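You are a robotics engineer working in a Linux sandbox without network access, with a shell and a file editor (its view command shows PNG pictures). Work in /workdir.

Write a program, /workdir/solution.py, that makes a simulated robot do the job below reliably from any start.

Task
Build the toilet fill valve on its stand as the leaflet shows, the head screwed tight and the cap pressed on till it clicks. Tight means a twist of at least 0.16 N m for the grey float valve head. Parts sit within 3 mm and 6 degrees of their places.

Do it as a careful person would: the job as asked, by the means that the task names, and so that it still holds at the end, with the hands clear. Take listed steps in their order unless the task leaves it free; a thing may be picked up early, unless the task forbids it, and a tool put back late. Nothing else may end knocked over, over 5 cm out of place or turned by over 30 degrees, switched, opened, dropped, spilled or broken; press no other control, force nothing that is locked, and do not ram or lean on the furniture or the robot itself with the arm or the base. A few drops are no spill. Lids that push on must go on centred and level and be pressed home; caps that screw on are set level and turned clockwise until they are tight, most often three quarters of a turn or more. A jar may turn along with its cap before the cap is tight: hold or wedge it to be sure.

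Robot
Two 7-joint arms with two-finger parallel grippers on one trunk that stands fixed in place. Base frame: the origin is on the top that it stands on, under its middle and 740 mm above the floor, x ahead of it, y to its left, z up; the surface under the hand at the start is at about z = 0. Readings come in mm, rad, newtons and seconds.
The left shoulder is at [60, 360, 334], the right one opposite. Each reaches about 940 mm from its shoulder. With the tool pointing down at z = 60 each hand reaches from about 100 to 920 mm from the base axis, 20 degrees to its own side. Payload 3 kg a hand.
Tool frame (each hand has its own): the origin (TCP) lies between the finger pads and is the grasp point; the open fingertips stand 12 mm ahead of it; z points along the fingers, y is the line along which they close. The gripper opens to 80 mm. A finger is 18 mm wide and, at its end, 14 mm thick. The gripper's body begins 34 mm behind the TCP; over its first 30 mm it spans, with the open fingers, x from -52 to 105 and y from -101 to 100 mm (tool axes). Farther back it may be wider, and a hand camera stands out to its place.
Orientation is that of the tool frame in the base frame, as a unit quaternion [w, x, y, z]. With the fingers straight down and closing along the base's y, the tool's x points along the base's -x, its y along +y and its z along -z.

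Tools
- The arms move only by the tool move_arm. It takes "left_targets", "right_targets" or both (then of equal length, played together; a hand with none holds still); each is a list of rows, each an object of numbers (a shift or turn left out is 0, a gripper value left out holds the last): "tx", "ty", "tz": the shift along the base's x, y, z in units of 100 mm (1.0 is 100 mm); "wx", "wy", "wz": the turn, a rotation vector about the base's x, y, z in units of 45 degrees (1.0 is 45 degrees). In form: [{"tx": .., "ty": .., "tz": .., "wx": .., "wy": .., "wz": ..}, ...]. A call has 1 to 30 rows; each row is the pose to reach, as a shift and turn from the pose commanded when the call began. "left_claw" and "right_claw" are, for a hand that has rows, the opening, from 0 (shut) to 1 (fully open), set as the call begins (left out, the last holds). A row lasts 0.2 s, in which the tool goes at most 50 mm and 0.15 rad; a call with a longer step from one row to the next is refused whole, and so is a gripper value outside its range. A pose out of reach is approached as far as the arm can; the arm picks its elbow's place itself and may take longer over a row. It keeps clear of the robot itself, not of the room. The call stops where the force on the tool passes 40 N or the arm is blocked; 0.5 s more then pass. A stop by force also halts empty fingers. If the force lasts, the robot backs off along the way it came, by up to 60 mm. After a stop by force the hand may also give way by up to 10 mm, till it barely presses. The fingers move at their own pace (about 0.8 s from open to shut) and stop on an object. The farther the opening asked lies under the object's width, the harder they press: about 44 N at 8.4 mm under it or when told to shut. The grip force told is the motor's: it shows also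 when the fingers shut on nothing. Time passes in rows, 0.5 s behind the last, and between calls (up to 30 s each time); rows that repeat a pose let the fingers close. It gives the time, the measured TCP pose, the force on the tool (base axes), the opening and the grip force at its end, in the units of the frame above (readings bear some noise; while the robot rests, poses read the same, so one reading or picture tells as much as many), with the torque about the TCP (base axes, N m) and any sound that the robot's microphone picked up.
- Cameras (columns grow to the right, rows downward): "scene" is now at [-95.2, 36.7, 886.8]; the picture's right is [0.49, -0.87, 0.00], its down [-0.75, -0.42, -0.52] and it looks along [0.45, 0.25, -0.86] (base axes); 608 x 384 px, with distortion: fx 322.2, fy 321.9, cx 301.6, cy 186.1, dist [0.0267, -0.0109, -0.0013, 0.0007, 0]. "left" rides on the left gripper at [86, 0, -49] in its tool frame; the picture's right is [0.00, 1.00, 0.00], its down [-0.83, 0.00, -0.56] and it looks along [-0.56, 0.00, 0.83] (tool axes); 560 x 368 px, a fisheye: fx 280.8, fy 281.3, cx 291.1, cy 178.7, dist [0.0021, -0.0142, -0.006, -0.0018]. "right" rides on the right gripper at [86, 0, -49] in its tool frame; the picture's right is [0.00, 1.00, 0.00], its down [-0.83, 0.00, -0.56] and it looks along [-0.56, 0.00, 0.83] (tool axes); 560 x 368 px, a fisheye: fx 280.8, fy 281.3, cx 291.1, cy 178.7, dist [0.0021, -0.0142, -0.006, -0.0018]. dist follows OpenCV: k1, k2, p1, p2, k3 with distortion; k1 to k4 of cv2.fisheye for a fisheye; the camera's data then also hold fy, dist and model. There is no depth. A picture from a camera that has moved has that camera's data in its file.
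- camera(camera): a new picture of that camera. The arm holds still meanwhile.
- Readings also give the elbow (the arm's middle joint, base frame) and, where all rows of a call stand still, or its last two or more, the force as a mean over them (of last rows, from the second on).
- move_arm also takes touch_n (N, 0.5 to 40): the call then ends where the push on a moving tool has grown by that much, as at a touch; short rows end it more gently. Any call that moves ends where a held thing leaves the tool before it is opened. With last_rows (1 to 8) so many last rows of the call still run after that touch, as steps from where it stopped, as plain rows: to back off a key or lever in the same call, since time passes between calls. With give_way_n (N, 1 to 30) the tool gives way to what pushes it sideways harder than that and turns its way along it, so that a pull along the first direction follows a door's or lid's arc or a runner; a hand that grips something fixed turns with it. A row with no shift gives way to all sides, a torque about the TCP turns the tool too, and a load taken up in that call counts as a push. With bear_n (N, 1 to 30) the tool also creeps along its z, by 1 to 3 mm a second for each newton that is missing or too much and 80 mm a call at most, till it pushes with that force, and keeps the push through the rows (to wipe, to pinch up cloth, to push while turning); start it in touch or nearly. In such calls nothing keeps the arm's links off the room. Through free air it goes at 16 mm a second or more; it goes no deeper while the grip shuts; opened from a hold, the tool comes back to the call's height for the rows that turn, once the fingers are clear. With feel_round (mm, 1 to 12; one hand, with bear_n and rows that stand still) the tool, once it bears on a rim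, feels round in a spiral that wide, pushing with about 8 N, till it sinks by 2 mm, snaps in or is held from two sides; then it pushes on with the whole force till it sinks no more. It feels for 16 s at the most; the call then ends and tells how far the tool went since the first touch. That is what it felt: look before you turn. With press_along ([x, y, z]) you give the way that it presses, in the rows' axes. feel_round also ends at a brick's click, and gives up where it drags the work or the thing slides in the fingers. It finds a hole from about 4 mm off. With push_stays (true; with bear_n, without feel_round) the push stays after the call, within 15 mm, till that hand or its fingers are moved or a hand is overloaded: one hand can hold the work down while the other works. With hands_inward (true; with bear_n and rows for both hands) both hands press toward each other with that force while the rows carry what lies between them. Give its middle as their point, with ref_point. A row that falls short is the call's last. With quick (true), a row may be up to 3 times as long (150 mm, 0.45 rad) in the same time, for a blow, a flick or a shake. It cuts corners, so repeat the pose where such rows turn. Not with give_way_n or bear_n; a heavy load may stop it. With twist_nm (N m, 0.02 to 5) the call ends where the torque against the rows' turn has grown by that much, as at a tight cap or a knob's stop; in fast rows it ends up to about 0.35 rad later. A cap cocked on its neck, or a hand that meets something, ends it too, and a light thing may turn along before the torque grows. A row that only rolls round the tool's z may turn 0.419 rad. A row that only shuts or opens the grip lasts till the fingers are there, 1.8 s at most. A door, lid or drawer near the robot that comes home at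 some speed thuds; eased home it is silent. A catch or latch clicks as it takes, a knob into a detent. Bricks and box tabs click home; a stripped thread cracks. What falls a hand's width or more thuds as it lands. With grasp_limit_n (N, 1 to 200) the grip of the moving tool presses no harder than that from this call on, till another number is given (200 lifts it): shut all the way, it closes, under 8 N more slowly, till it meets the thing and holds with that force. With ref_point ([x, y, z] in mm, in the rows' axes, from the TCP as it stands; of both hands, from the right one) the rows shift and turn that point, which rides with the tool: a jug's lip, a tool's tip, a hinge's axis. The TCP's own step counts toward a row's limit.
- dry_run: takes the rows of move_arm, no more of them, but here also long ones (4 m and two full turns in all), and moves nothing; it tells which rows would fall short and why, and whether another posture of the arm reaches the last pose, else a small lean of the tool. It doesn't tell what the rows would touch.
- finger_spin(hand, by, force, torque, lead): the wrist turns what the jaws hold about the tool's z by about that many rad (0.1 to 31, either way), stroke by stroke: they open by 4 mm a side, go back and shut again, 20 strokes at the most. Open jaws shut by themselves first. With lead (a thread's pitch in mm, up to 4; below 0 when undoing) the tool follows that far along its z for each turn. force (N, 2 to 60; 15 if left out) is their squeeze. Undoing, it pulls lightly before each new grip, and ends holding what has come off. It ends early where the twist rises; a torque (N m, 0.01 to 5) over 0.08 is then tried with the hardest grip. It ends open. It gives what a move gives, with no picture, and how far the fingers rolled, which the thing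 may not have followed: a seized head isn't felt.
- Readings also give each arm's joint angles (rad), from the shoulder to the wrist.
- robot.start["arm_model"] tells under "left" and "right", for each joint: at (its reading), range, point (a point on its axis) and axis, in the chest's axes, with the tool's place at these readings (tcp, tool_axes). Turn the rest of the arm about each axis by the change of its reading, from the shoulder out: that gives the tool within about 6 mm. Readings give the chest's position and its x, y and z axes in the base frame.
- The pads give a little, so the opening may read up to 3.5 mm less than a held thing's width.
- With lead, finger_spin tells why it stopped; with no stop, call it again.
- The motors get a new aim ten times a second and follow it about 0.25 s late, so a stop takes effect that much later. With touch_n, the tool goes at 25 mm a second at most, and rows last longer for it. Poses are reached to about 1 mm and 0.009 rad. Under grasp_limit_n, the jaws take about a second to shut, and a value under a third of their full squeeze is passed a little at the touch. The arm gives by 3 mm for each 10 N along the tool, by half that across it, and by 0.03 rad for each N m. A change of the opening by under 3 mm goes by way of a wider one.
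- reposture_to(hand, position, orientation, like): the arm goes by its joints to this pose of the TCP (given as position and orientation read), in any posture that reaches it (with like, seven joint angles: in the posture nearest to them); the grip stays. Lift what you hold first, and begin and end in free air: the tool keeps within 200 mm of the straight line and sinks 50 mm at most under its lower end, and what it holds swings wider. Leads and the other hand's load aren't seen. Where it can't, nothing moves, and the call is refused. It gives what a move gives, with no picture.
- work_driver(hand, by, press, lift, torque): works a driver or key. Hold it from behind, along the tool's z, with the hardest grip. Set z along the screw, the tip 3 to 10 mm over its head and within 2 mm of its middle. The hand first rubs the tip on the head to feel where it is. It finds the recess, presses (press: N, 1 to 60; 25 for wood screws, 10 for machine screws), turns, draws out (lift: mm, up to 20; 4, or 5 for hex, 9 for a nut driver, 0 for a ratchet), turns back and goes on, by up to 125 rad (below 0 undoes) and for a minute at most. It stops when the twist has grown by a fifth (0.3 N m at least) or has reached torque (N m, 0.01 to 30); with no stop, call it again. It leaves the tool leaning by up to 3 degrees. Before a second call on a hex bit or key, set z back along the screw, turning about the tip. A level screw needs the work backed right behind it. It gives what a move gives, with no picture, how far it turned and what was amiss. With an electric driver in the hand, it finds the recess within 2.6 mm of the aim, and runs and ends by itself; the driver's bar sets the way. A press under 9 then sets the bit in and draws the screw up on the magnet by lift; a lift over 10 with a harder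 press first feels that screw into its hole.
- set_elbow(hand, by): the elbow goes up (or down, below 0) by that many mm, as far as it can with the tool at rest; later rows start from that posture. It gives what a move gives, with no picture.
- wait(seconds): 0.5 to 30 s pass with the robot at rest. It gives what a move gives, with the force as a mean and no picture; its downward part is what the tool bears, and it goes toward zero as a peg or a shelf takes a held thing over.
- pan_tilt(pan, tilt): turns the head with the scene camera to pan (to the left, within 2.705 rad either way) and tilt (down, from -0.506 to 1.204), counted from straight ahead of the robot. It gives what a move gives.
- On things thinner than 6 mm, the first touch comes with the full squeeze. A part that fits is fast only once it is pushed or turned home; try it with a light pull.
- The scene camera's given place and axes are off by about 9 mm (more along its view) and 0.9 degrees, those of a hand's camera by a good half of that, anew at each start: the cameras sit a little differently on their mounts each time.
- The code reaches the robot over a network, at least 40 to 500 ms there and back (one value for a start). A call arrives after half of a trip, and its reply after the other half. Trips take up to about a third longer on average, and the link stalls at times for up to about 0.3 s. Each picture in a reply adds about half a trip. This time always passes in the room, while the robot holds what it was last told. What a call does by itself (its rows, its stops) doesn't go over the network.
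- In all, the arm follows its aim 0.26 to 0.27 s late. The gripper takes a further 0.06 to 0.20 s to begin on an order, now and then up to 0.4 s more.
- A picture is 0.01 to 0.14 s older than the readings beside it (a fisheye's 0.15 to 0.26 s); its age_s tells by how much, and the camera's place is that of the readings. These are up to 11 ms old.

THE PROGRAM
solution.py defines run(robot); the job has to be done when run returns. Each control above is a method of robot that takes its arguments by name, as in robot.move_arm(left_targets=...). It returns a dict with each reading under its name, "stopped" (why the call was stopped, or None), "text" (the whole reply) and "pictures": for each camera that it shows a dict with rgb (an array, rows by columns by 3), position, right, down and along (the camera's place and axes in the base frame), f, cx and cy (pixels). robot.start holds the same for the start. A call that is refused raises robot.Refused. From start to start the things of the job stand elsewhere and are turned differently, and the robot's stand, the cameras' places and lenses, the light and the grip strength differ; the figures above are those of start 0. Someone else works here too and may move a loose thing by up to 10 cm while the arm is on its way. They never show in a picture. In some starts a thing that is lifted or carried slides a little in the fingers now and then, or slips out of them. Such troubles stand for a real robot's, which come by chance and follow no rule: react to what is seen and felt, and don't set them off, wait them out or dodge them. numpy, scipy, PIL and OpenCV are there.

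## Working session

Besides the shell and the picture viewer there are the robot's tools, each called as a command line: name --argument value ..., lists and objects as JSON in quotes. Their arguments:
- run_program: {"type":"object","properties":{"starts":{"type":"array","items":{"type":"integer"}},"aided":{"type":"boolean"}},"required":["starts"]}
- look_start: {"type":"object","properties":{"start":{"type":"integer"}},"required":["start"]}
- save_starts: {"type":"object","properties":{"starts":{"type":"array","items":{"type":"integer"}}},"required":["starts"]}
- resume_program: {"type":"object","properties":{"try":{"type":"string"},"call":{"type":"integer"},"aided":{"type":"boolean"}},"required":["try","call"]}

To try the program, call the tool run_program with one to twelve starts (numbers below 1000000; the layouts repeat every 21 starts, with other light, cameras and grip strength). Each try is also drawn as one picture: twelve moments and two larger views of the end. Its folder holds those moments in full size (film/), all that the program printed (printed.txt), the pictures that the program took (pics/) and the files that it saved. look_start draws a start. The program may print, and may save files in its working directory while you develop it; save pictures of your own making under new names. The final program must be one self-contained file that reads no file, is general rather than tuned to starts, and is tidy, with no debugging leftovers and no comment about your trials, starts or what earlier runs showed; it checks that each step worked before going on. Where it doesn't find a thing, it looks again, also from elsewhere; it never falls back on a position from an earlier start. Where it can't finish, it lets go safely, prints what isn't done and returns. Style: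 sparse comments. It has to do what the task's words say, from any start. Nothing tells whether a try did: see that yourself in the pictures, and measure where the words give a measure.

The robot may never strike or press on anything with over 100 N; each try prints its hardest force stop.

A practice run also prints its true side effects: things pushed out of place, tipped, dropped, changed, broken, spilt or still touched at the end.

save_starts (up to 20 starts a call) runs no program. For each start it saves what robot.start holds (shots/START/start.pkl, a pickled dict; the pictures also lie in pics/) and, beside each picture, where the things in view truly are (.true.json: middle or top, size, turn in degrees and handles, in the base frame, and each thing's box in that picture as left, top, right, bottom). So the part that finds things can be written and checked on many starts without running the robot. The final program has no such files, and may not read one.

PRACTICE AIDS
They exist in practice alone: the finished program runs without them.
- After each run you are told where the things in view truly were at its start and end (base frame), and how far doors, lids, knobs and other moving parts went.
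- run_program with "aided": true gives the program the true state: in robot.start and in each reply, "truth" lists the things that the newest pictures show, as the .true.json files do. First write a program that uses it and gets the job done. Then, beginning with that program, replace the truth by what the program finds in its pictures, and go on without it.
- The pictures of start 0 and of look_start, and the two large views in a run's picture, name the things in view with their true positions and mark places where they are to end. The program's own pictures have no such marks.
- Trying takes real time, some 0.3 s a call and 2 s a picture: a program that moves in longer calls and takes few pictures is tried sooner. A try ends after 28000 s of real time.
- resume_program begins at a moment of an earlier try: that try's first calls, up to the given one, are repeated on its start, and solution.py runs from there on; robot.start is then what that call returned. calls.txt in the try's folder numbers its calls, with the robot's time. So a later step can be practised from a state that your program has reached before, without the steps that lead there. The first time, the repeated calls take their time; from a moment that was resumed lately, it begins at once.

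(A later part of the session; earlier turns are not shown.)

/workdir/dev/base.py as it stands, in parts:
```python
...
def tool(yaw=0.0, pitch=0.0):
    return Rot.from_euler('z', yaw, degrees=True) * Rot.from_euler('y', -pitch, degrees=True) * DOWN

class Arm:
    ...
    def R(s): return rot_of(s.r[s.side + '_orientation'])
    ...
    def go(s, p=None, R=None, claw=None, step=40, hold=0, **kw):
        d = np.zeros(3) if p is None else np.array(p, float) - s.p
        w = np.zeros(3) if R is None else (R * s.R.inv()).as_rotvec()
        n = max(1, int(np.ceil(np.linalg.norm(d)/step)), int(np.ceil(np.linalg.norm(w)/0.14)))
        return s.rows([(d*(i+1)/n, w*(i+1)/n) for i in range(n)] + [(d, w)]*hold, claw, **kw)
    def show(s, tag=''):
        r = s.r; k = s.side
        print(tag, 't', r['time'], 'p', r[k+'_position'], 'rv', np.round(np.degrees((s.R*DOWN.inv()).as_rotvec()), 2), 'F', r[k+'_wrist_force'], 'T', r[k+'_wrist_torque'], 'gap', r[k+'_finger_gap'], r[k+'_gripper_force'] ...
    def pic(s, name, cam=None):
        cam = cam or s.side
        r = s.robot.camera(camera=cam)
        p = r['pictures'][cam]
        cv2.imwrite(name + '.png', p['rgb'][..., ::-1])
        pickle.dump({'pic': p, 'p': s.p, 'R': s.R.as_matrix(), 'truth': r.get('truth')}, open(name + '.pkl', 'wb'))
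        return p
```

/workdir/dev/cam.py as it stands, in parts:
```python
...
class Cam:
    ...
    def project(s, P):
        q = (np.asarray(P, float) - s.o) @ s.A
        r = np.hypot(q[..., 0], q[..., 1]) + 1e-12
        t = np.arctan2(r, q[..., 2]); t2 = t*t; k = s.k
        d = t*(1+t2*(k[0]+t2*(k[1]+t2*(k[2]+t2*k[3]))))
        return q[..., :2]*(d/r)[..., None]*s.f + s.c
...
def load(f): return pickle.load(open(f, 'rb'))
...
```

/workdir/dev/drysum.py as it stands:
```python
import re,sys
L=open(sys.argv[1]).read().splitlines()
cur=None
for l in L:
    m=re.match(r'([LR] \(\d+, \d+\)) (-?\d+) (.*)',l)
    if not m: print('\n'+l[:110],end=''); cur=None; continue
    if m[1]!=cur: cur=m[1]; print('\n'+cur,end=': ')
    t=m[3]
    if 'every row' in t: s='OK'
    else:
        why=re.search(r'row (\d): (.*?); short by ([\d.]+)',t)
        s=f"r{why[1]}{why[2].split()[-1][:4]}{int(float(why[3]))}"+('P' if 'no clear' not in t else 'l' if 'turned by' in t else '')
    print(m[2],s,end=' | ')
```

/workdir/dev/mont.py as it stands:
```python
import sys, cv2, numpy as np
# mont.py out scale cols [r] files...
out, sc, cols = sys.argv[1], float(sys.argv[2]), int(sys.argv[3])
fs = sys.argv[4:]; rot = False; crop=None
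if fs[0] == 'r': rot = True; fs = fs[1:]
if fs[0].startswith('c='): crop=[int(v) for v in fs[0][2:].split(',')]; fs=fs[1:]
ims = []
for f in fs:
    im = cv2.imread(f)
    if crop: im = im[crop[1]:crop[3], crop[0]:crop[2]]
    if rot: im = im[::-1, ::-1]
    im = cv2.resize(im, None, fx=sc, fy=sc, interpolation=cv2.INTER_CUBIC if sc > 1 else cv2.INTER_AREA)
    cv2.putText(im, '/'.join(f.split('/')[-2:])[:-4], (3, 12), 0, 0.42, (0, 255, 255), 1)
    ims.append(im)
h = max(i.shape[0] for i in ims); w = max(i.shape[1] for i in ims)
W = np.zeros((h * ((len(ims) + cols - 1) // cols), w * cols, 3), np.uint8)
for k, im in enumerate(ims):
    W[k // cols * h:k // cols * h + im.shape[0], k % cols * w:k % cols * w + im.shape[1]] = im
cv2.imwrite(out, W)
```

run_program --starts '[0]' --aided true

```text
start 0: the program ran to its end; ended at 135 s after 223 calls; force stops 0; side effects: none; picture: runs/005_start0/film.png
truly, at the start (base frame, mm): yellow lock ring middle [370.0, 202.0, 7.0], turned -88.0 degrees; black float middle [386.0, 328.0, 22.0], turned -78.0 degrees; red diaphragm middle [232.0, 364.0, 10.0], turned -82.0 degrees; grey float valve head middle [405.0, 415.0, 19.0], turned -89.0 degrees; teal top cap middle [396.0, 496.0, 14.0], turned -81.0 degrees; fill valve leaflet middle [558.0, 307.0, 133.0], turned -89.0 degrees; mixer lever middle [249.0, -137.0, 128.0], turned -35.0 degrees; chrome dome middle [268.0, -110.0, 100.0], turned -35.0 degrees; mixer leaflet middle [547.0, -240.0, 133.0], turned -90.0 degrees
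truly, at the end (base frame, mm): yellow lock ring middle [370.0, 202.0, 7.0], turned -88.0 degrees; black float middle [386.0, 328.0, 22.0], turned -78.0 degrees; red diaphragm middle [232.0, 364.0, 10.0], turned -82.0 degrees; grey float valve head middle [405.0, 415.0, 19.0], turned -89.0 degrees; teal top cap middle [396.0, 496.0, 14.0], turned -81.0 degrees; mixer lever middle [249.0, -137.0, 128.0], turned -35.0 degrees; chrome dome middle [268.0, -110.0, 100.0], turned -35.0 degrees; fill valve leaflet middle [558.0, 307.0, 133.0], turned -89.0 degrees; new cartridge middle [357.0, -246.0, 33.0], turned -35.0 degrees
 arm would meet the other arm; short by 98.0 mm and 0.0 rad; another posture of the arm reaches the last pose)
R (227, 320) -30 right hand would fall short: row 1, 2, 3 (row 1: the arm would meet the other arm; short by 68.0 mm and 0.244 rad; another posture of the arm reaches the last pose)
R (227, 320) -15 right hand would fall short: row 1 (row 1: the arm would meet the other arm; short by 19.0 mm and 0.07 rad; another posture of the arm reaches the last pose)
R (253, 296) 0 right hand would fall short: row 1 (row 1: the arm would meet the other arm; short by 56.0 mm and 0.332 rad; another posture of the arm reaches the last pose)
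R (253, 296) 10 right hand would fall short: row 1 (row 1: the arm would meet the other arm; short by 23.0 mm and 0.14 rad; another posture of the arm reaches the last pose)
R (253, 296) 20 right hand would fall short: row 2 (row 2: the arm would meet the other arm; short by 79.0 mm and 0.0 rad; another posture of the arm reaches the last pose)
R (253, 296) -30 right hand would fall short: row 1 (row 1: the arm would meet the other arm; short by 57.0 mm and 0.192 rad; another posture of the arm reaches the last pose)
R (253, 296) -15 right hand would fall short: row 1 (row 1: the arm would meet the other arm; short by 15.0 mm and 0.052 rad; another posture of the arm reaches the last pose)
R (300, 420) 0 right hand would fall short: row 1, 2, 3 (row 1: the arm would meet the other arm; short by 136.0 mm and 0.733 rad; no clear posture reaches the last pose from here)
R (300, 420) 10 right hand would fall short: row 1, 2, 3 (row 1: the arm is stretched; short by 35.0 mm and 0.192 rad; no clear posture reaches the last pose from here)
R (300, 420) 20 right hand would fall short: row 1, 2, 3 (row 1: the arm is stretched; short by 51.0 mm and 0.279 rad; no clear posture reaches the last pose from here)
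R (300, 420) -30 right hand would fall short: row 1, 2, 3 (row 1: the arm would meet the other arm; short by 137.0 mm and 0.541 rad; no clear posture reaches the last pose from here; it does with the tool turned by [0.506, -0.14, 0.0] rad about the base axes)
R (300, 420) -15 right hand would fall short: row 1, 2, 3 (row 1: the arm is stretched; short by 18.0 mm and 0.07 rad; no clear posture reaches the last pose from here; it does with the tool turned by [0.489, -0.14, -0.14] rad about the base axes)
 t 134.7 p [-290.2, 710.3, 400.5] rv [ -0.     0.15 134.97] F [-0.5, 0.6, -0.7] T [0.04, 0.0, -0.02] gap 79.9 0.1 stop None pics []
```

```bash
cd /workdir; d=runs/005_start0; python3 dev/drysum.py $d/printed.txt; python3 dev/mont.py pics/m.png 1.0 3 r $d/g?.png
```

```text
 t 7.1 p [399.9, 330.6, 370.3] rv [-35.11 -35.63 -84.78] F [0.0, -0.7, -0.1] T [-0.01, -0.01, 0.0] gap 79.9 0.
L (232, 364): 0 r2body133l | -10 r2body81l | -20 r3body26l | -30 OK | -40 OK | 
L (158, 271): 0 r2shou149 | -10 r2shou93 | -20 r2shou32l | -30 r3body57l | -40 r3body22l | 
L (192, 304): 0 r2shou143 | -10 r2shou87 | -20 r2body26l | -30 r3body39l | -40 r3body4l | 
L (175, 280): 0 r2body160 | -10 r2shou88 | -20 r2shou22l | -30 r3body47l | -40 r3body10l | 
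L (233, 428): 0 r2shou102l | -10 r2shou36l | -20 OK | -30 OK | -40 OK | 
L (218, 516): 0 r2shou67P | -10 OK | -20 OK | -30 OK | -40 OK | 
L (217, 379): 0 r2body145 | -10 r2body93l | -20 r2body8l | -30 r3body7l | -40 OK | 
L (269, 416): 0 r2body77P | -10 OK | -20 OK | -30 OK | -40 OK | 
L (250, 359): 0 r2body120l | -10 r2body45l | -20 OK | -30 OK | -40 OK | 
L (300, 290): 0 OK | -10 OK | -20 OK | -30 OK | -40 OK | 
L (227, 320): 0 r2shou120l | -10 r2shou61l | -20 r3body31l | -30 OK | -40 OK | 
L (253, 296): 0 r2body90l | -10 r2body14P | -20 OK | -30 OK | -40 OK | 
L (239, 510): 0 r2shou51P | -10 OK | -20 OK | -30 OK | -40 OK | 
L (300, 420): 0 r2shou21P | -10 OK | -20 OK | -30 OK | -40 OK | 
L (286, 187): 0 OK | -45 OK | -90 OK | 45 OK | 
L (260, 220): 0 r2shou30P | -45 r2shou28P | -90 r2shou21P | 45 r2shou28P | 
L (300, 230): 0 OK | -45 OK | -90 OK | 45 OK | 
 t 76.3 p [60.6, 859.7, 399.2] rv [ 0.13 -0.38 90.16] F [0.3, -1.1, 0.7] T [-0.01, 0.04, -0.01] gap 79.9 0.0 s
 t 79.8 p [330.3, 100.7, 300.8] rv [-0.25 -0.38 89.68] F [-0.4, 0.3, 0.3] T [-0.02, 0.03, 0.0] gap 80.3 0.0 st
park 0 [-0.398, -0.408, -1.031, 2.096, -0.36, 1.278, 0.288]
R (232, 364): 0 r1arm73P | 10 r2arm107P | 20 r2arm51P | -30 r1arm77P | -15 r2arm93P | 
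R (158, 271): 0 r1arm15l | 10 r2arm136l | 20 r2arm100l | -30 r1arm22l | -15 r2arm130l | 
R (192, 304): 0 r1arm41l | 10 r2arm136l | 20 r2arm86P | -30 r2arm72l | -15 r2arm133l | 
R (175, 280): 0 r2arm49l | 10 r2arm136l | 20 r2arm97P | -30 r1arm31l | -15 r2arm132l | 
R (233, 428): 0 r1arm125 | 10 r1stre55 | 20 r1stre73 | -30 r1arm130l | -15 r1stre40l | 
R (217, 379): 0 r1arm84P | 10 r2arm116P | 20 r1stre12P | -30 r1arm89P | -15 r2arm100P | 
R (269, 416): 0 r1arm103l | 10 r1stre30l | 20 r1stre46 | -30 r1arm111l | -15 r1stre11l | 
R (250, 359): 0 r1arm70P | 10 r2arm100P | 20 OK | -30 r1arm74P | -15 r2arm85P | 
R (300, 290): 0 r1arm29P | 10 OK | 20 OK | -30 r1arm33P | -15 OK | 
R (227, 320): 0 r1arm55P | 10 r2arm116P | 20 r2arm49P | -30 r1arm57P | -15 r2arm110P | 
R (253, 296): 0 r1arm48P | 10 r2arm108P | 20 OK | -30 r1arm51P | -15 r2arm103P | 
R (300, 420): 0 r1arm59 | 10 r1stre35 | 20 r1stre51 | -30 r1arm68l | -15 r1stre18l | 
 t 108.5 p [-289.1, 708.7, 399.8] rv [ -0.     0.15 134.97] F [0.3, -0.3, 0.3] T [-0.02, 0.02, 0.02] gap 79.9 
park 1 [-0.962, -0.642, -1.14, 2.089, -0.588, 1.393, 0.463]
R (232, 364): 0 r1arm103P | 10 r1arm51P | 20 r2arm91P | -30 r1arm107P | -15 r2arm126P | 
R (158, 271): 0 r2arm147l | 10 r2arm121l | 20 r2arm100l | -30 r2arm152l | -15 r2arm105l | 
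R (192, 304): 0 r1arm47l | 10 r1arm16l | 20 r2arm113P | -30 r1arm49l | -15 r1arm8l | 
R (175, 280): 0 r1arm17l | 10 r2arm138l | 20 r2arm105P | -30 r1arm23l | -15 r2arm129l | 
R (233, 428): 0 r1arm167 | 10 r1arm74 | 20 r1stre73 | -30 r1arm169l | -15 r1stre40l | 
R (217, 379): 0 r1arm119P | 10 r1arm58P | 20 r1stre12P | -30 r1arm124P | -15 r2arm129P | 
R (269, 416): 0 r1arm146l | 10 r1arm56l | 20 r1stre46 | -30 r1arm149l | -15 r1stre11l | 
R (250, 359): 0 r1arm99P | 10 r1arm49P | 20 r2arm81P | -30 r1arm103P | -15 r1arm19P | 
R (300, 290): 0 r1arm48P | 10 r2arm116P | 20 OK | -30 r1arm51P | -15 r2arm100P | 
R (227, 320): 0 r1arm66P | 10 r1arm31P | 20 r2arm98P | -30 r1arm68P | -15 r1arm19P | 
R (253, 296): 0 r1arm56P | 10 r1arm23P | 20 r2arm79P | -30 r1arm57P | -15 r1arm15P | 
R (300, 420): 0 r1arm136 | 10 r1stre35 | 20 r1stre51 | -30 r1arm137l | -15 r1stre18l | 
 t 134.7 p [-290.2, 710.3, 400.5] rv [ -0.     0.15 134.97] F [-0.5, 0.6, -0.7] T [0.04, 0.0, -0.02] gap 79.9 
```

View /workdir/pics/m.png

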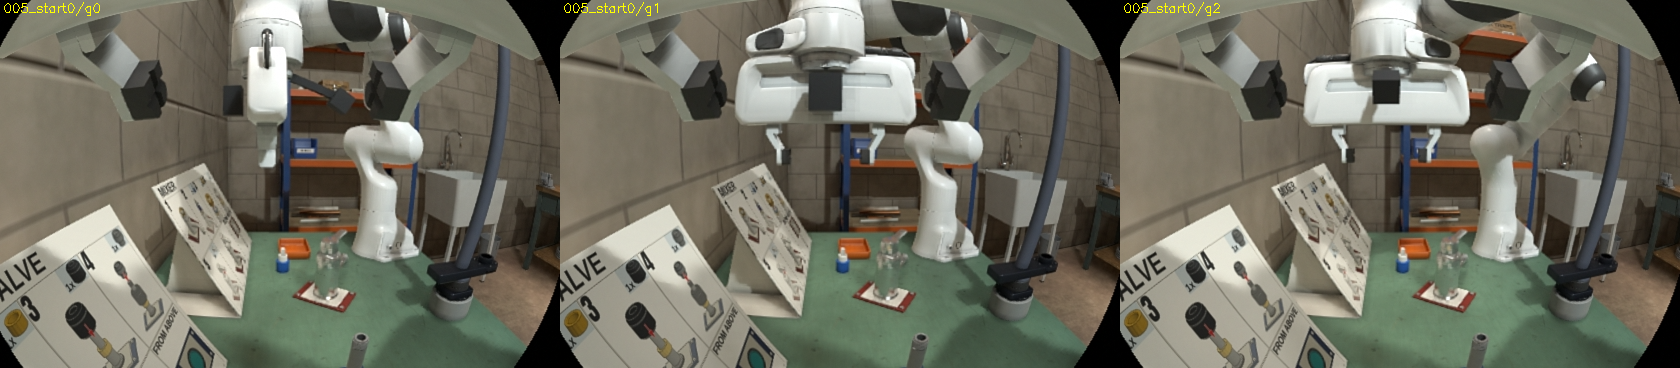

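```bash
cd /workdir/dev; cat > ortho.py <<'EOF'
from cam import *
def ortho(c, img, o, ex, ey, xr, yr, s=3, grid=10):
    xs = np.arange(xr[0], xr[1], 1/s); ys = np.arange(yr[1], yr[0], -1/s)
    X, Y = np.meshgrid(xs, ys)
    uv = c.project(np.array(o) + X[..., None]*ex + Y[..., None]*ey).astype(np.float32)
    im = cv2.remap(img[..., ::-1].copy(), uv[..., 0], uv[..., 1], cv2.INTER_CUBIC)
    for x in range(int(np.ceil(xr[0]/grid))*grid, xr[1], grid):
        for y in range(int(np.ceil(yr[0]/grid))*grid, yr[1], grid):
            cv2.circle(im, (int((x-xr[0])*s), int((yr[1]-y)*s)), 1, (0, 0, 255), -1)
        if x % (2*grid) == 0: cv2.putText(im, str(x), (int((x-xr[0])*s)-8, 10), 0, 0.35, (0, 255, 255), 1)
    for y in range(int(np.ceil(yr[0]/grid))*grid, yr[1], grid):
        cv2.putText(im, str(y), (0, int((yr[1]-y)*s)+4), 0, 0.35, (0, 255, 255), 1)
    return im
EOF
python3 -c "
from ortho import *
out=[]
for n,ax in (('g0',0),('g1',1)):
    d=load(f'../runs/005_start0/{n}.pkl'); p,R=load(f'../runs/005_start0/{n}_b.pkl')
    c=Cam(d['pic']); print(c.o,p)
    out.append(ortho(c,d['pic']['rgb'],p,R[:,ax],-R[:,2],(-120,120),(-30,170),3))
cv2.imwrite('../pics/m.png',np.hstack(out))
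"
```

```text
[400.9 427.  345.4] [399.8  80.2 329.9]
[400.9 426.9 345.4] [401.3 109.5 330.2]
```

View /workdir/pics/m.png

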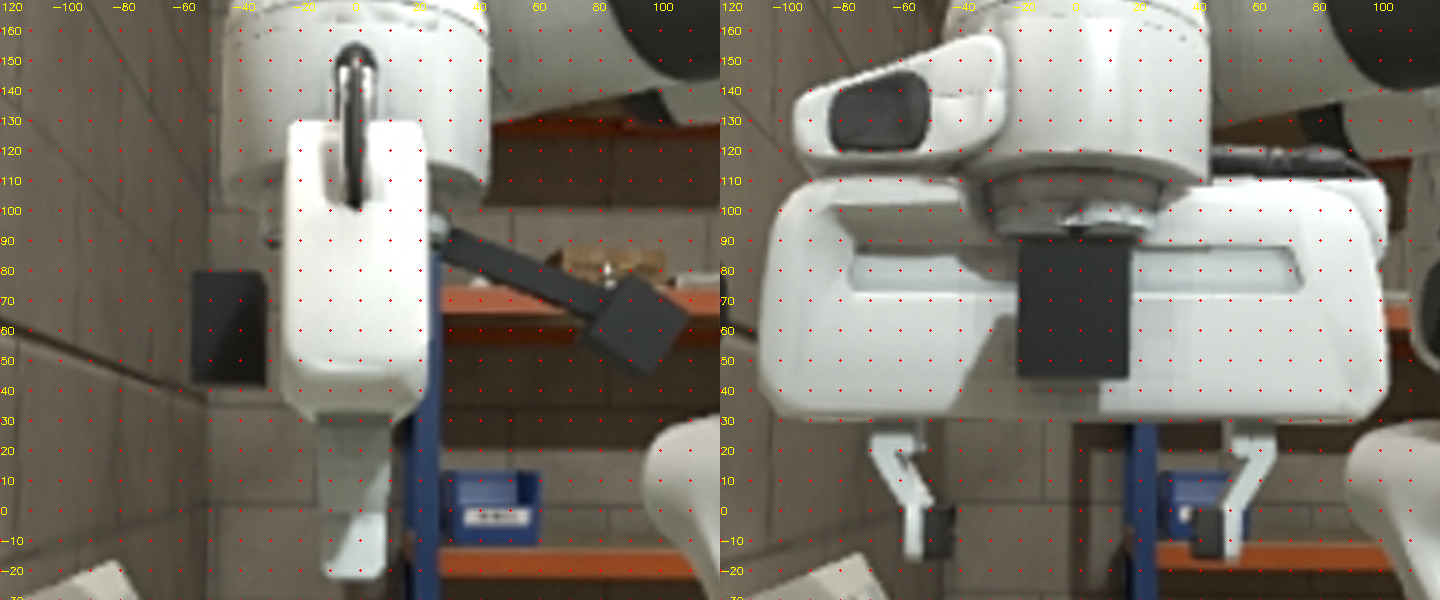

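```bash
cd /workdir/dev; python3 -c "
from ortho import *
out=[]
E=np.eye(3)
d=load('../runs/003_start0/s2.pkl'); c=Cam(d['pic'])
out.append(ortho(c,d['pic']['rgb'],[286,187,6],E[0],E[1],(-60,60),(-80,80),5))
d=load('../runs/003_start0/black0.pkl'); c=Cam(d['pic'])
d=load('../runs/003_start0/side0.pkl'); c=Cam(d['pic'])
out.append(ortho(c,d['pic']['rgb'],[286,187,0],-E[0],E[2],(-40,40),(-10,150),5))
d=load('../runs/003_start0/s0.pkl'); c=Cam(d['pic'])
out.append(ortho(c,d['pic']['rgb'],[286,187,0],-E[1],E[2],(-40,40),(0,160),5))
d=load('../runs/003_start0/red0.pkl'); c=Cam(d['pic']); v=np.array([286,187,0])-c.o; v[2]=0; v/=np.linalg.norm(v)
out.append(ortho(c,d['pic']['rgb'],[286,187,0],np.cross(v,E[2]),E[2],(-40,40),(-20,140),5))
cv2.imwrite('../pics/m.png',np.hstack(out))
"
```

```text
(no output)
```

View /workdir/pics/m.png

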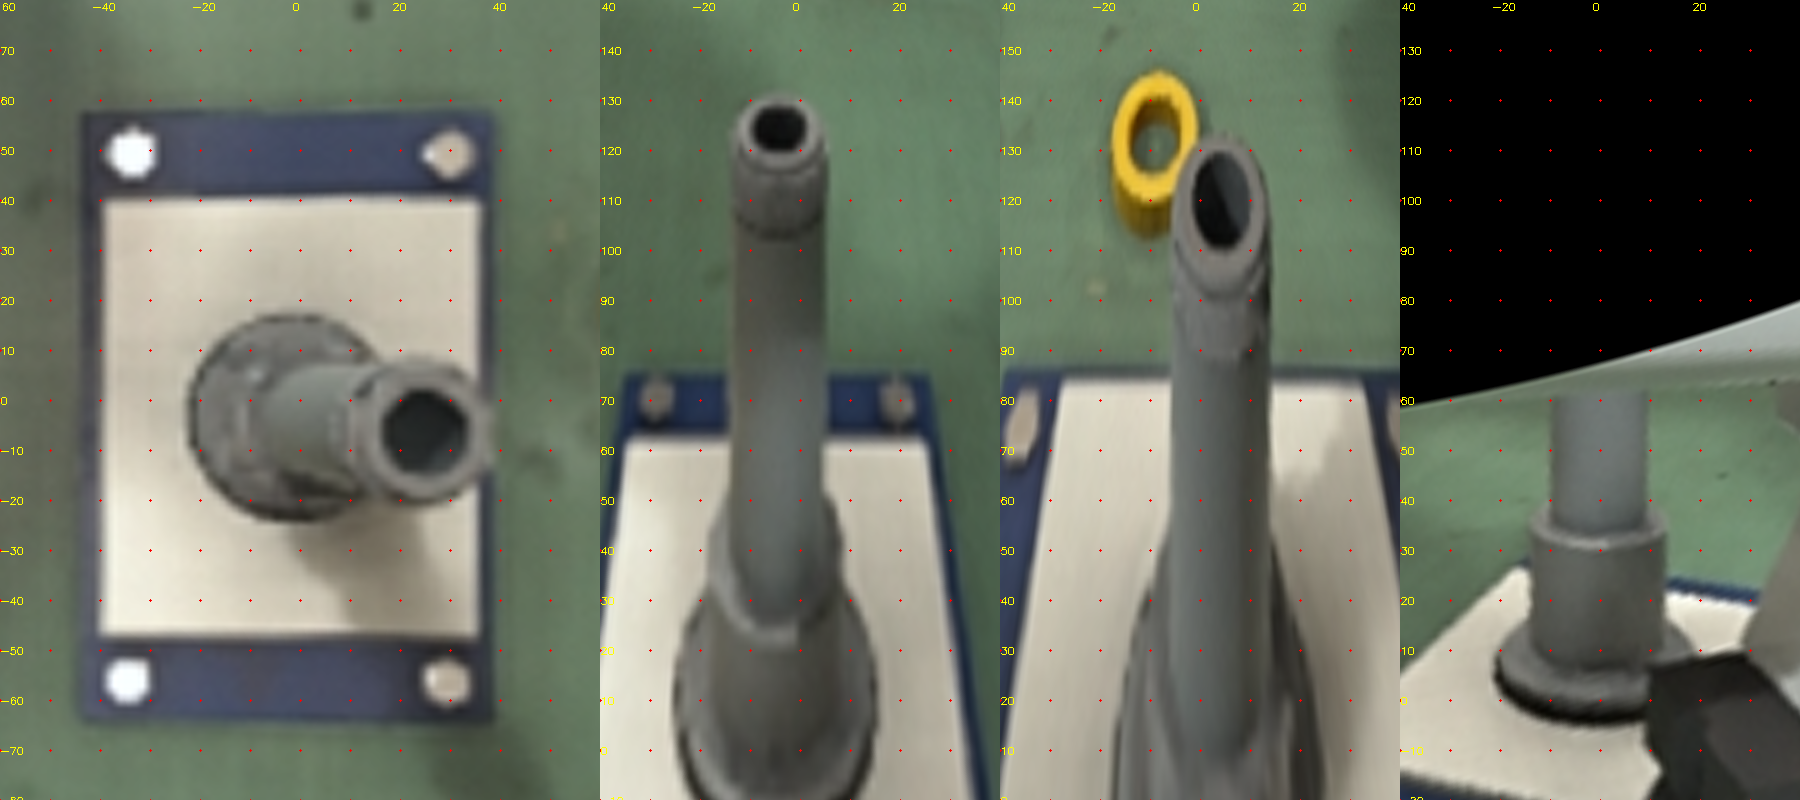

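```bash
cd /workdir/dev; cat > ba.py <<'EOF'
from cam import *
from scipy.optimize import least_squares
from scipy.ndimage import map_coordinates
import sys
def sample(img, uv):
    uv = uv.astype(np.float32)
    return cv2.remap(img, uv[..., 0], uv[..., 1], cv2.INTER_CUBIC)
def seek(img, uv, n, w, reach):
    t = np.arange(-reach-1, reach+1.01, 0.25)
    prof = sample(img, uv[:, None] + n[:, None]*t[None, :, None])
    g = prof[:, 4:] - prof[:, :-4]; t = t[2:-2]
    s = np.linalg.norm(g, axis=-1) if w is None else g @ np.array(w, np.float32)
    k = np.argmax(s*np.exp(-0.5*(t/reach)**2), 1); i = np.arange(len(k))
    for _ in range(3):
        k = np.clip(k, 1, len(t)-2); k = k + (s[i, k+1] > s[i, k]) - 1*(s[i, k-1] > s[i, k])
    ok = (k > 0) & (k < len(t)-1); k = np.clip(k, 1, len(t)-2)
    a, b, c = s[i, k-1], s[i, k], s[i, k+1]
    off = t[k] + 0.25*np.clip(0.5*(a-c)/(a-2*b+c-1e-9), -1, 1)
    return off, b*ok
names = 'x y yaw bx by bz wx wy wz w0 rs rh top rt tx ty'.split()
g0 = np.array([284.5, 183.5, 0, 41, 60, 4, 38, 43.5, 6, 4, 9.5, 5.8, 124, 8.5, 0, 0])
def model(g, o):
    x, y, yaw, bx, by, bz, wx, wy, wz, w0, rs, rh, top, rt, tx, ty = g
    C = np.array([x, y, 0]); ex = np.array([np.cos(yaw), np.sin(yaw), 0]); ey = np.array([-ex[1], ex[0], 0]); ez = np.array([0, 0, 1.])
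    out = []; s = np.linspace(-0.9, 0.9, 24)[:, None]
    for u, v, a, b, A, B in ((ex, ey, bx, by, wx, wy), (ey, ex, by, bx, wy, wx)):
        for sg in (1, -1):
            near = (o - C) @ u*sg > a
            out.append(('blue', C + sg*u*a + v*b*s + ez*(0 if near else bz), np.tile(v, (24, 1)), np.tile(sg*u, (24, 1)), (0, 0.7, -0.7)))
            if u is ey or 1: out.append(('white'+('n' if near else 'f'), C + sg*u*A + v*B*s + ez*(w0 if near else wz), np.tile(v, (24, 1)), np.tile(sg*u, (24, 1)), (-0.6, -0.6, -0.4)))
    C = C + [tx, ty, 0]
    d = (o - C)*[1, 1, 0]; L = np.linalg.norm(d); d /= L; e = np.cross(ez, d)
    if L > 40:
        for sg in (1, -1):
            nn = d*rs/L + sg*e*np.sqrt(1-(rs/L)**2)
            out.append(('side', C + rs*nn + ez*np.linspace(55, 105, 20)[:, None], np.tile(ez, (20, 1)), np.tile(nn, (20, 1)), None))
    a = np.linspace(0, 2*np.pi, 32, endpoint=False)[:, None]; nn = d*np.cos(a) + e*np.sin(a); tt = -d*np.sin(a) + e*np.cos(a)
    out.append(('hole', C + rh*nn + ez*top, tt, nn, (0.58, 0.58, 0.58)))
    out.append(('rim', C + rt*nn[10:23] + ez*top, tt[10:23], nn[10:23], None))
    return out
def run(files, g0, free, verbose=True, fix0=np.zeros(6)):
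    D = [load(f) for f in files]; imgs = [d['pic']['rgb'].astype(np.float32) for d in D]
    p = np.concatenate([fix0, g0]); idx = list(range(6)) + [6+names.index(n) for n in free]
    for reach in (9, 6, 4, 3, 2, 2):
        obs = []
        for d, img in zip(D, imgs):
            c = Cam(d['pic'], p[:6]); ob = []
            for nm, P, T, N, w in model(p[6:], Cam(d['pic']).o):
                uv = c.project(P); t = c.project(P+T*0.1)-uv; n = t[:, ::-1]*[1, -1]; n /= np.linalg.norm(n, axis=1)[:, None]
                n *= np.sign(np.sum(n*(c.project(P+N*0.1)-uv), 1))[:, None]
                off, s = seek(img, uv, n, w, reach)
                ob.append((uv+n*off[:, None], n, (s > 6)*1.0, nm))
            obs.append(ob)
        def res(q, split=False):
            pp = p.copy(); pp[idx] = q; r = []
            for d, ob in zip(D, obs):
                c = Cam(d['pic'], pp[:6]); M = model(pp[6:], Cam(d['pic']).o)
                if len(M) != len(ob): M = model(p[6:], Cam(d['pic']).o)
                r.append([np.sum((c.project(m[1])-uv)*n, 1)*w for m, (uv, n, w, _) in zip(M, ob)])
            if split: return r
            return np.concatenate([x for y in r for x in y] + [pp[:3]/5*0.3, pp[3:6]/0.01*0.3])
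        sol = least_squares(res, p[idx], loss='cauchy', f_scale=reach/6, x_scale='jac', max_nfev=15); p[idx] = sol.x
    if verbose:
        print('fix', p[:3].round(2), np.degrees(p[3:6]).round(2), dict(zip(names, p[6:].round(3).tolist())))
        for f, r, ob in zip(files, res(sol.x, True), obs):
            print(f[-10:], ' '.join(f'{o[3]}{np.median(x[o[2]>0]) if o[2].any() else 0:+.2f}' for x, o in zip(r, ob)))
    return p
if __name__ == '__main__':
    fs = [f'../runs/003_start0/{n}.pkl' for n in 's0 s1 s2 s3 s4 s5 s6 side0 yellow0'.split()]
    p = run(fs, g0, 'x y yaw'.split(), False)
    p = run(fs, p[6:], names, fix0=p[:6]); np.save('p003.npy', p)
    for sub in ([0, 2, 3, 4], [1, 5, 6], [0, 1, 3], [0, 4, 6]):
        q = run([fs[i] for i in sub], p[6:], 'x y yaw'.split(), False); print(sub, q[:3].round(2), np.degrees(q[3:6]).round(2), q[6:8].round(2))
EOF
time python3 ba.py
```

```text
fix [-0.75  6.08 -3.4 ] [ 0.19 -0.25 -0.26] {'x': 288.568, 'y': 181.377, 'yaw': 0.001, 'bx': 41.965, 'by': 61.7, 'bz': 5.498, 'wx': 37.688, 'wy': 43.691, 'wz': 9.195, 'w0': 7.857, 'rs': 9.878, 'rh': 5.816, 'top': 126.41, 'rt': 5.831, 'tx': -0.033, 'ty': -0.125}
rt0/s0.pkl blue-0.10 whitef-0.08 blue+0.58 whiten-0.26 blue+0.02 whitef-0.01 blue-0.11 whitef-0.15 side-0.00 side-0.09 hole-0.01 rim-0.11
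rt0/s1.pkl blue+0.02 whitef+0.05 blue-0.08 whiten-0.10 blue+0.12 whitef-0.03 blue-0.05 whiten+0.31 side+0.02 side+0.01 hole+0.06 rim+0.10
rt0/s2.pkl blue-0.04 whitef+0.05 blue+0.05 whiten+0.15 blue+0.01 whitef-0.24 blue-0.14 whitef+0.05 side-0.30 side+0.13 hole+0.06 rim+0.11
rt0/s3.pkl blue-0.15 whitef-0.10 blue-0.03 whiten+0.01 blue-0.08 whiten+0.02 blue+0.03 whitef-0.21 side-0.05 side-0.18 hole-0.09 rim-0.27
rt0/s4.pkl blue-0.12 whitef-0.13 blue-0.25 whitef-0.10 blue-0.07 whiten-0.05 blue-0.01 whitef-0.13 side-0.06 side+0.22 hole-0.09 rim-0.14
rt0/s5.pkl blue+0.44 whiten+0.20 blue+0.20 whitef+0.19 blue+0.14 whitef+0.04 blue+0.10 whitef+0.14 side+0.13 side+0.18 hole-0.01 rim+0.30
rt0/s6.pkl blue-0.31 whitef+0.05 blue-0.06 whitef+0.32 blue-0.20 whiten-0.06 blue+0.01 whitef-0.24 side-0.10 side-0.49 hole-0.00 rim+0.09
/side0.pkl blue+0.00 whitef+0.02 blue-0.11 whitef-0.05 blue+1.06 whiten-0.11 blue+0.06 whitef+0.30 side-0.19 side+0.85 hole+0.10 rim+0.29
ellow0.pkl blue+0.30 whiten-0.03 blue+0.09 whitef+0.06 blue+0.60 whiten+0.10 blue+0.02 whitef-0.08 side-0.26 side+0.10 hole-0.01 rim+0.00
[0, 2, 3, 4] [-0.82  5.92 -3.12] [ 0.17 -0.24 -0.27] [288.57 181.35]
[1, 5, 6] [-0.62  6.31 -3.73] [ 0.23 -0.31 -0.19] [288.56 181.41]
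[0, 1, 3] [-0.61  5.98 -3.23] [ 0.19 -0.34 -0.12] [288.54 181.3 ]
[0, 4, 6] [-0.63  5.9  -3.13] [ 0.16 -0.31 -0.14] [288.55 181.39]
real	0m22.163s
user	0m24.075s
sys	0m4.206s
```

```bash
cd /workdir; cat dev/base.py > solution.py; cat >> solution.py <<'EOF'

def run(robot):
    a = Arm(robot); b = Arm(robot, 'right')
    T = {t['name'].split()[0]: np.array(t['centre']) for t in robot.start['truth']}
    R = tool(90, 56)
    b.go([400, 20, 385], tool(90, 0))
    b.go(np.array([400, 20, 330]) - R.apply([86, 0, -49]), R); b.show()
    for n, yaw, pitch, z, w in [('yellow', -35, 0, 14, 33), ('black', 0, 0, 30, 53), ('grey', 0, 0, 28, 44), ('teal', 0, 0, 20, 43), ('red', 0, -30, 22, 11)]:
        c = T[n]*[1, 1, 0]; G = tool(yaw, pitch)
        up = [0, 0, 200] if not pitch else [100, 0, 200]
        a.go(c + up, G, claw=min(1, (w+20)/80))
        a.go(c + [0, 0, z] - G.apply([0, 0, 45]), G); a.pic(n+'_pre')
        a.go(c + [0, 0, z], G, step=10); a.show(n+' at'); a.pic(n+'_at')
        a.go(claw=0, grasp_limit_n=25); a.show(n+' shut'); a.pic(n+'_shut')
        a.go(c + [0, 0, z] - G.apply([0, 0, 45]), G, step=10)
        a.go(c + up, G); a.show(n+' up'); a.pic(n+'_up')
        a.go([400, 330, 330], tool(-90, pitch))
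        a.go([400, 200, 335], tool(-90, pitch)); a.show(); a.pic(n+'_side', 'right'); a.pic(n+'_own')
        a.go([400, 200, 310], tool(-90, 50+pitch)); a.show(); a.pic(n+'_under', 'right')
        a.go([400, 330, 330], tool(-90, pitch))
        a.go(c + up, G)
        a.go(c + [0, 0, z] - G.apply([0, 0, 45]), G)
        a.go(c + [0, 0, z-3], G, step=10, touch_n=3); a.show(n+' down'); print(a.r['text'].splitlines()[0])
        a.go(claw=min(1, (w+20)/80))
        a.go(c + [0, 0, z] - G.apply([0, 0, 45]), G)
        a.go(c + up, G)
EOF
```

```text
(no output)
```

run_program --starts '[0]' --aided true

```text
start 0: the program ran to its end; ended at 205 s after 117 calls; force stops 0; side effects: none; picture: runs/006_start0/film.png
truly, at the start (base frame, mm): yellow lock ring middle [370.0, 202.0, 7.0], turned -88.0 degrees; black float middle [386.0, 328.0, 22.0], turned -78.0 degrees; red diaphragm middle [232.0, 364.0, 10.0], turned -82.0 degrees; grey float valve head middle [405.0, 415.0, 19.0], turned -89.0 degrees; teal top cap middle [396.0, 496.0, 14.0], turned -81.0 degrees; fill valve leaflet middle [558.0, 307.0, 133.0], turned -89.0 degrees; mixer lever middle [249.0, -137.0, 128.0], turned -35.0 degrees; chrome dome middle [268.0, -110.0, 100.0], turned -35.0 degrees; mixer leaflet middle [547.0, -240.0, 133.0], turned -90.0 degrees
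truly, at the end (base frame, mm): yellow lock ring middle [371.0, 201.0, 7.0], turned -88.0 degrees; black float middle [385.0, 328.0, 22.0], turned -78.0 degrees; red diaphragm middle [234.0, 364.0, 10.0], turned -83.0 degrees; grey float valve head middle [405.0, 414.0, 19.0], turned -89.0 degrees; teal top cap middle [396.0, 497.0, 14.0], turned -81.0 degrees; fill valve leaflet middle [558.0, 307.0, 133.0], turned -89.0 degrees; mixer lever middle [249.0, -137.0, 128.0], turned -35.0 degrees; chrome dome middle [268.0, -110.0, 100.0], turned -35.0 degrees
0.0, 199.5, 335.5] rv [ -0.38   0.13 -90.08] F [-0.6, 0.6, 0.3] T [-0.01, 0.05, 0.01] gap 43.2 25.5 stop None pics []
 t 104.3 p [399.6, 199.6, 308.8] rv [-38.78 -39.3  -83.3 ] F [-0.6, 0.9, -0.4] T [0.03, -0.01, 0.01] gap 43.2 25.4 stop None pics []
grey down t 115.7 p [405.5, 414.3, 27.1] rv [ 0.11 -0.11  0.34] F [-0.6, 0.6, 0.9] T [-0.02, -0.02, 0.04] gap 43.2 25.8 stop stopped in row 5 (left hand): the force on the tool changed by as much as was asked; the commanded pose now lies on the row's line, as far along as the tool got pics []
time: 115.7
teal at t 128.7 p [395.8, 495.9, 19.9] rv [-0.11 -0.11  0.23] F [-0.6, 0.0, 0.2] T [0.02, -0.01, -0.02] gap 63.1 0.1 stop None pics []
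teal shut t 131.4 p [395.7, 495.8, 19.9] rv [-0.11 -0.11 -0.34] F [0.1, 0.5, 0.3] T [0.01, 0.0, -0.02] gap 43.1 26.1 stop None pics []
teal up t 136.5 p [396.6, 496.8, 200.5] rv [ 0.34  0.23 -0.11] F [0.1, 0.2, -0.3] T [0.07, 0.02, -0.02] gap 43.1 25.7 stop None pics []
 t 143.0 p [401.0, 201.0, 334.2] rv [ -0.25  -0.38 -90.32] F [0.3, -0.2, 0.0] T [-0.03, 0.0, 0.02] gap 43.1 25.7 stop None pics []
 t 146.6 p [399.3, 199.5, 310.3] rv [-39.05 -38.53 -83.72] F [1.0, 0.3, -0.6] T [0.02, 0.0, -0.03] gap 43.1 26.2 stop None pics []
teal down t 158.5 p [396.3, 496.8, 19.5] rv [-0.34 -0.11 -0.23] F [0.3, -1.2, -0.4] T [0.01, -0.02, 0.03] gap 43.1 26.1 stop stopped in row 5 (left hand): the force on the tool changed by as much as was asked; the commanded pose now lies on the row's line, as far along as the tool got pics []
time: 158.5
red at t 171.3 p [231.0, 364.2, 21.6] rv [-0.12 29.91  0.  ] F [0.7, -0.8, 0.8] T [0.0, 0.01, 0.02] gap 30.8 0.0 stop None pics []
red shut t 174.1 p [230.8, 364.2, 21.5] rv [ 0.   30.02  0.12] F [0.7, -0.2, 0.4] T [0.02, 0.0, -0.01] gap 11.1 21.0 stop None pics []
red up t 179.2 p [331.1, 364.2, 201.1] rv [ 0.35 30.02 -0.12] F [0.3, 0.7, 0.2] T [-0.01, 0.0, -0.01] gap 11.1 21.8 stop None pics []
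 t 185.2 p [399.3, 215.5, 334.3] rv [ 23.38  23.51 -87.6 ] F [-0.3, 0.0, 0.6] T [0.0, -0.02, -0.01] gap 11.1 21.3 stop None pics []
 t 188.8 p [399.6, 200.8, 309.2] rv [-15.72 -15.85 -89.23] F [0.4, -0.1, 0.7] T [0.01, 0.01, 0.01] gap 11.1 21.1 stop None pics []
red down t 200.4 p [233.1, 364.2, 21.2] rv [ 0.   29.66 -0.12] F [-0.4, -0.4, 1.2] T [-0.01, -0.03, 0.02] gap 11.1 21.3 stop stopped in row 5 (left hand): the force on the tool changed by as much as was asked; the commanded pose now lies on the row's line, as far along as the tool got pics []
time: 200.4
```

```bash
cd /workdir/dev; grep -E "shut" ../runs/006_start0/printed.txt | cut -c1-200; python3 -c "
from ortho import *
rows=[]
for view in ('side','under'):
  out=[]
  for n,dz in (('yellow',7),('black',8),('grey',9),('teal',6),('red',12)):
    d=load(f'../runs/006_start0/{n}_{view}.pkl'); c=Cam(d['pic']); R=d['R']
    ax=-R[:,2] if n!='red' else R@Rot.from_euler('y',-30,degrees=True).apply([0,0,-1])
    o=d['p']-ax*dz
    v=o-c.o; v/=np.linalg.norm(v); ex=np.cross(v,ax); ex/=np.linalg.norm(ex)
    out.append(ortho(c,d['pic']['rgb'],o,ex,ax if view=='side' else np.cross(ex,v),(-35,35),(-35,35),5))
  rows.append(np.hstack(out))
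out=[]
for n in 'yellow black grey teal red'.split():
    im=cv2.imread(f'../runs/006_start0/{n}_up.png')[::-1,::-1][20:230,172:382]; out.append(cv2.resize(im,(350,350),interpolation=cv2.INTER_CUBIC))
rows.append(np.hstack(out))
cv2.imwrite('../pics/m.png',np.vstack(rows))
"
```

```text
yellow shut t 15.2 p [369.2, 200.8, 13.4] rv [  0.    -0.47 -34.91] F [0.0, 0.8, -0.2] T [0.01, -0.01, -0.02] gap 33.5 26.0 stop None pics []
black shut t 51.8 p [385.5, 327.5, 30.1] rv [-0.11 -0.23  0.  ] F [0.3, -0.6, 0.2] T [0.01, 0.04, -0.01] gap 53.6 22.6 stop None pics []
grey shut t 90.3 p [405.2, 415.1, 27.3] rv [0.23 0.11 0.  ] F [0.3, -0.1, 0.3] T [-0.03, -0.01, -0.04] gap 43.2 25.0 stop None pics []
teal shut t 131.4 p [395.7, 495.8, 19.9] rv [-0.11 -0.11 -0.34] F [0.1, 0.5, 0.3] T [0.01, 0.0, -0.02] gap 43.1 26.1 stop None pics []
red shut t 174.1 p [230.8, 364.2, 21.5] rv [ 0.   30.02  0.12] F [0.7, -0.2, 0.4] T [0.02, 0.0, -0.01] gap 11.1 21.0 stop None pics []
```

View /workdir/pics/m.png

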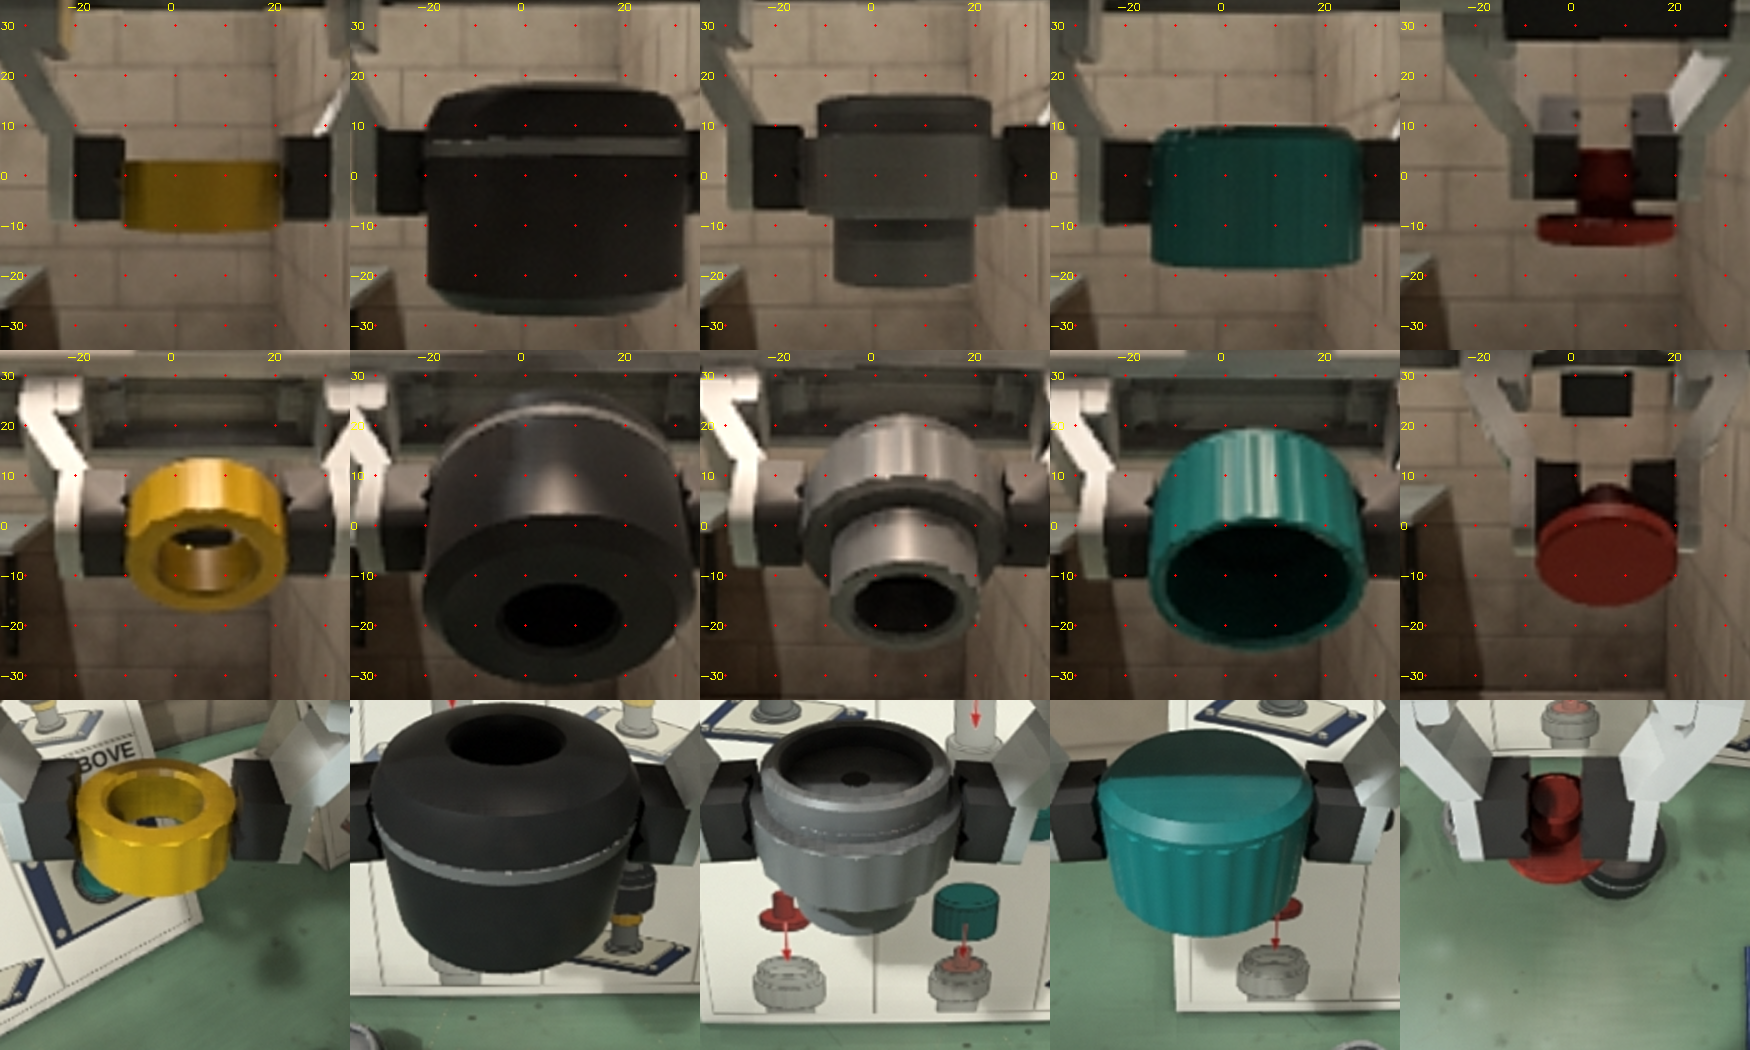

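```bash
cd /workdir; cat dev/base.py > solution.py; cat >> solution.py <<'EOF'

def settle(a, p, R, n=4):
    for i in range(n):
        a.go(p, R)
        e = a.p - p; w = np.degrees((a.R*R.inv()).as_rotvec())
        print('   settle', e.round(1), w.round(2))
        if np.linalg.norm(e[:2]) < 0.25 and np.linalg.norm(w) < 0.25: break

def extra(a):
    keys = ('left_', 'right_', 'time', 'chest', 'head pan', 'left joints')
    print('   >>', [l for l in a.r['text'].splitlines() if not l.startswith(keys)])

def run(robot):
    a = Arm(robot)
    S = np.array([288.57, 181.38, 0])
    T = {t['name'].split()[0]: np.array(t['centre']) for t in robot.start['truth']}
    for n, yaw, pitch, z, w in [('yellow', -35, 0, 13.5, 33), ('black', 0, 0, 36, 53), ('grey', 0, 0, 26, 44)]:
        c = T[n]*[1, 1, 0]; G = tool(yaw, pitch)
        a.go(c + [0, 0, 200], G, claw=min(1, (w+20)/80))
        a.go(c + [0, 0, z+45], G)
        a.go(c + [0, 0, z], G, step=10); settle(a, c + [0, 0, z], G)
        a.go(claw=0, grasp_limit_n=25); a.show(n+' shut')
        G = a.R; off = a.p - c; off -= G.apply([0, 1, 0])*(off @ G.apply([0, 1, 0]))
        a.go(c + [0, 0, 200], G); a.pic(n+'_up')
        a.go(S + [0, 0, 200], G)
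        settle(a, S + off + [0, 0, 131], G); a.pic(n+'_over')
        if n != 'grey':
            a.go(S + [0, 0, 97] + off*[1, 1, 0], G, step=2.5, touch_n=4); a.show(n+' in'); extra(a); a.pic(n+'_in')
            a.go(claw=min(1, (w+14)/80), hold=4); a.show(n+' open'); extra(a); a.pic(n+'_out')
            a.go(S + [0, 0, 200], G); a.pic(n+'_done')
        else:
            a.go(S + off + [0, 0, 105], G, step=1.5, touch_n=4); a.show(n+' in'); extra(a); a.pic(n+'_in')
            for k in range(3):
                a.rows([(np.zeros(3), np.array([0, 0, -0.15*(i+1)])) for i in range(6)], bear_n=5, twist_nm=0.25); a.show('turn'); extra(a)
                if a.r['stopped']: break
            a.pic('turned')
EOF
```

```text
(no output)
```

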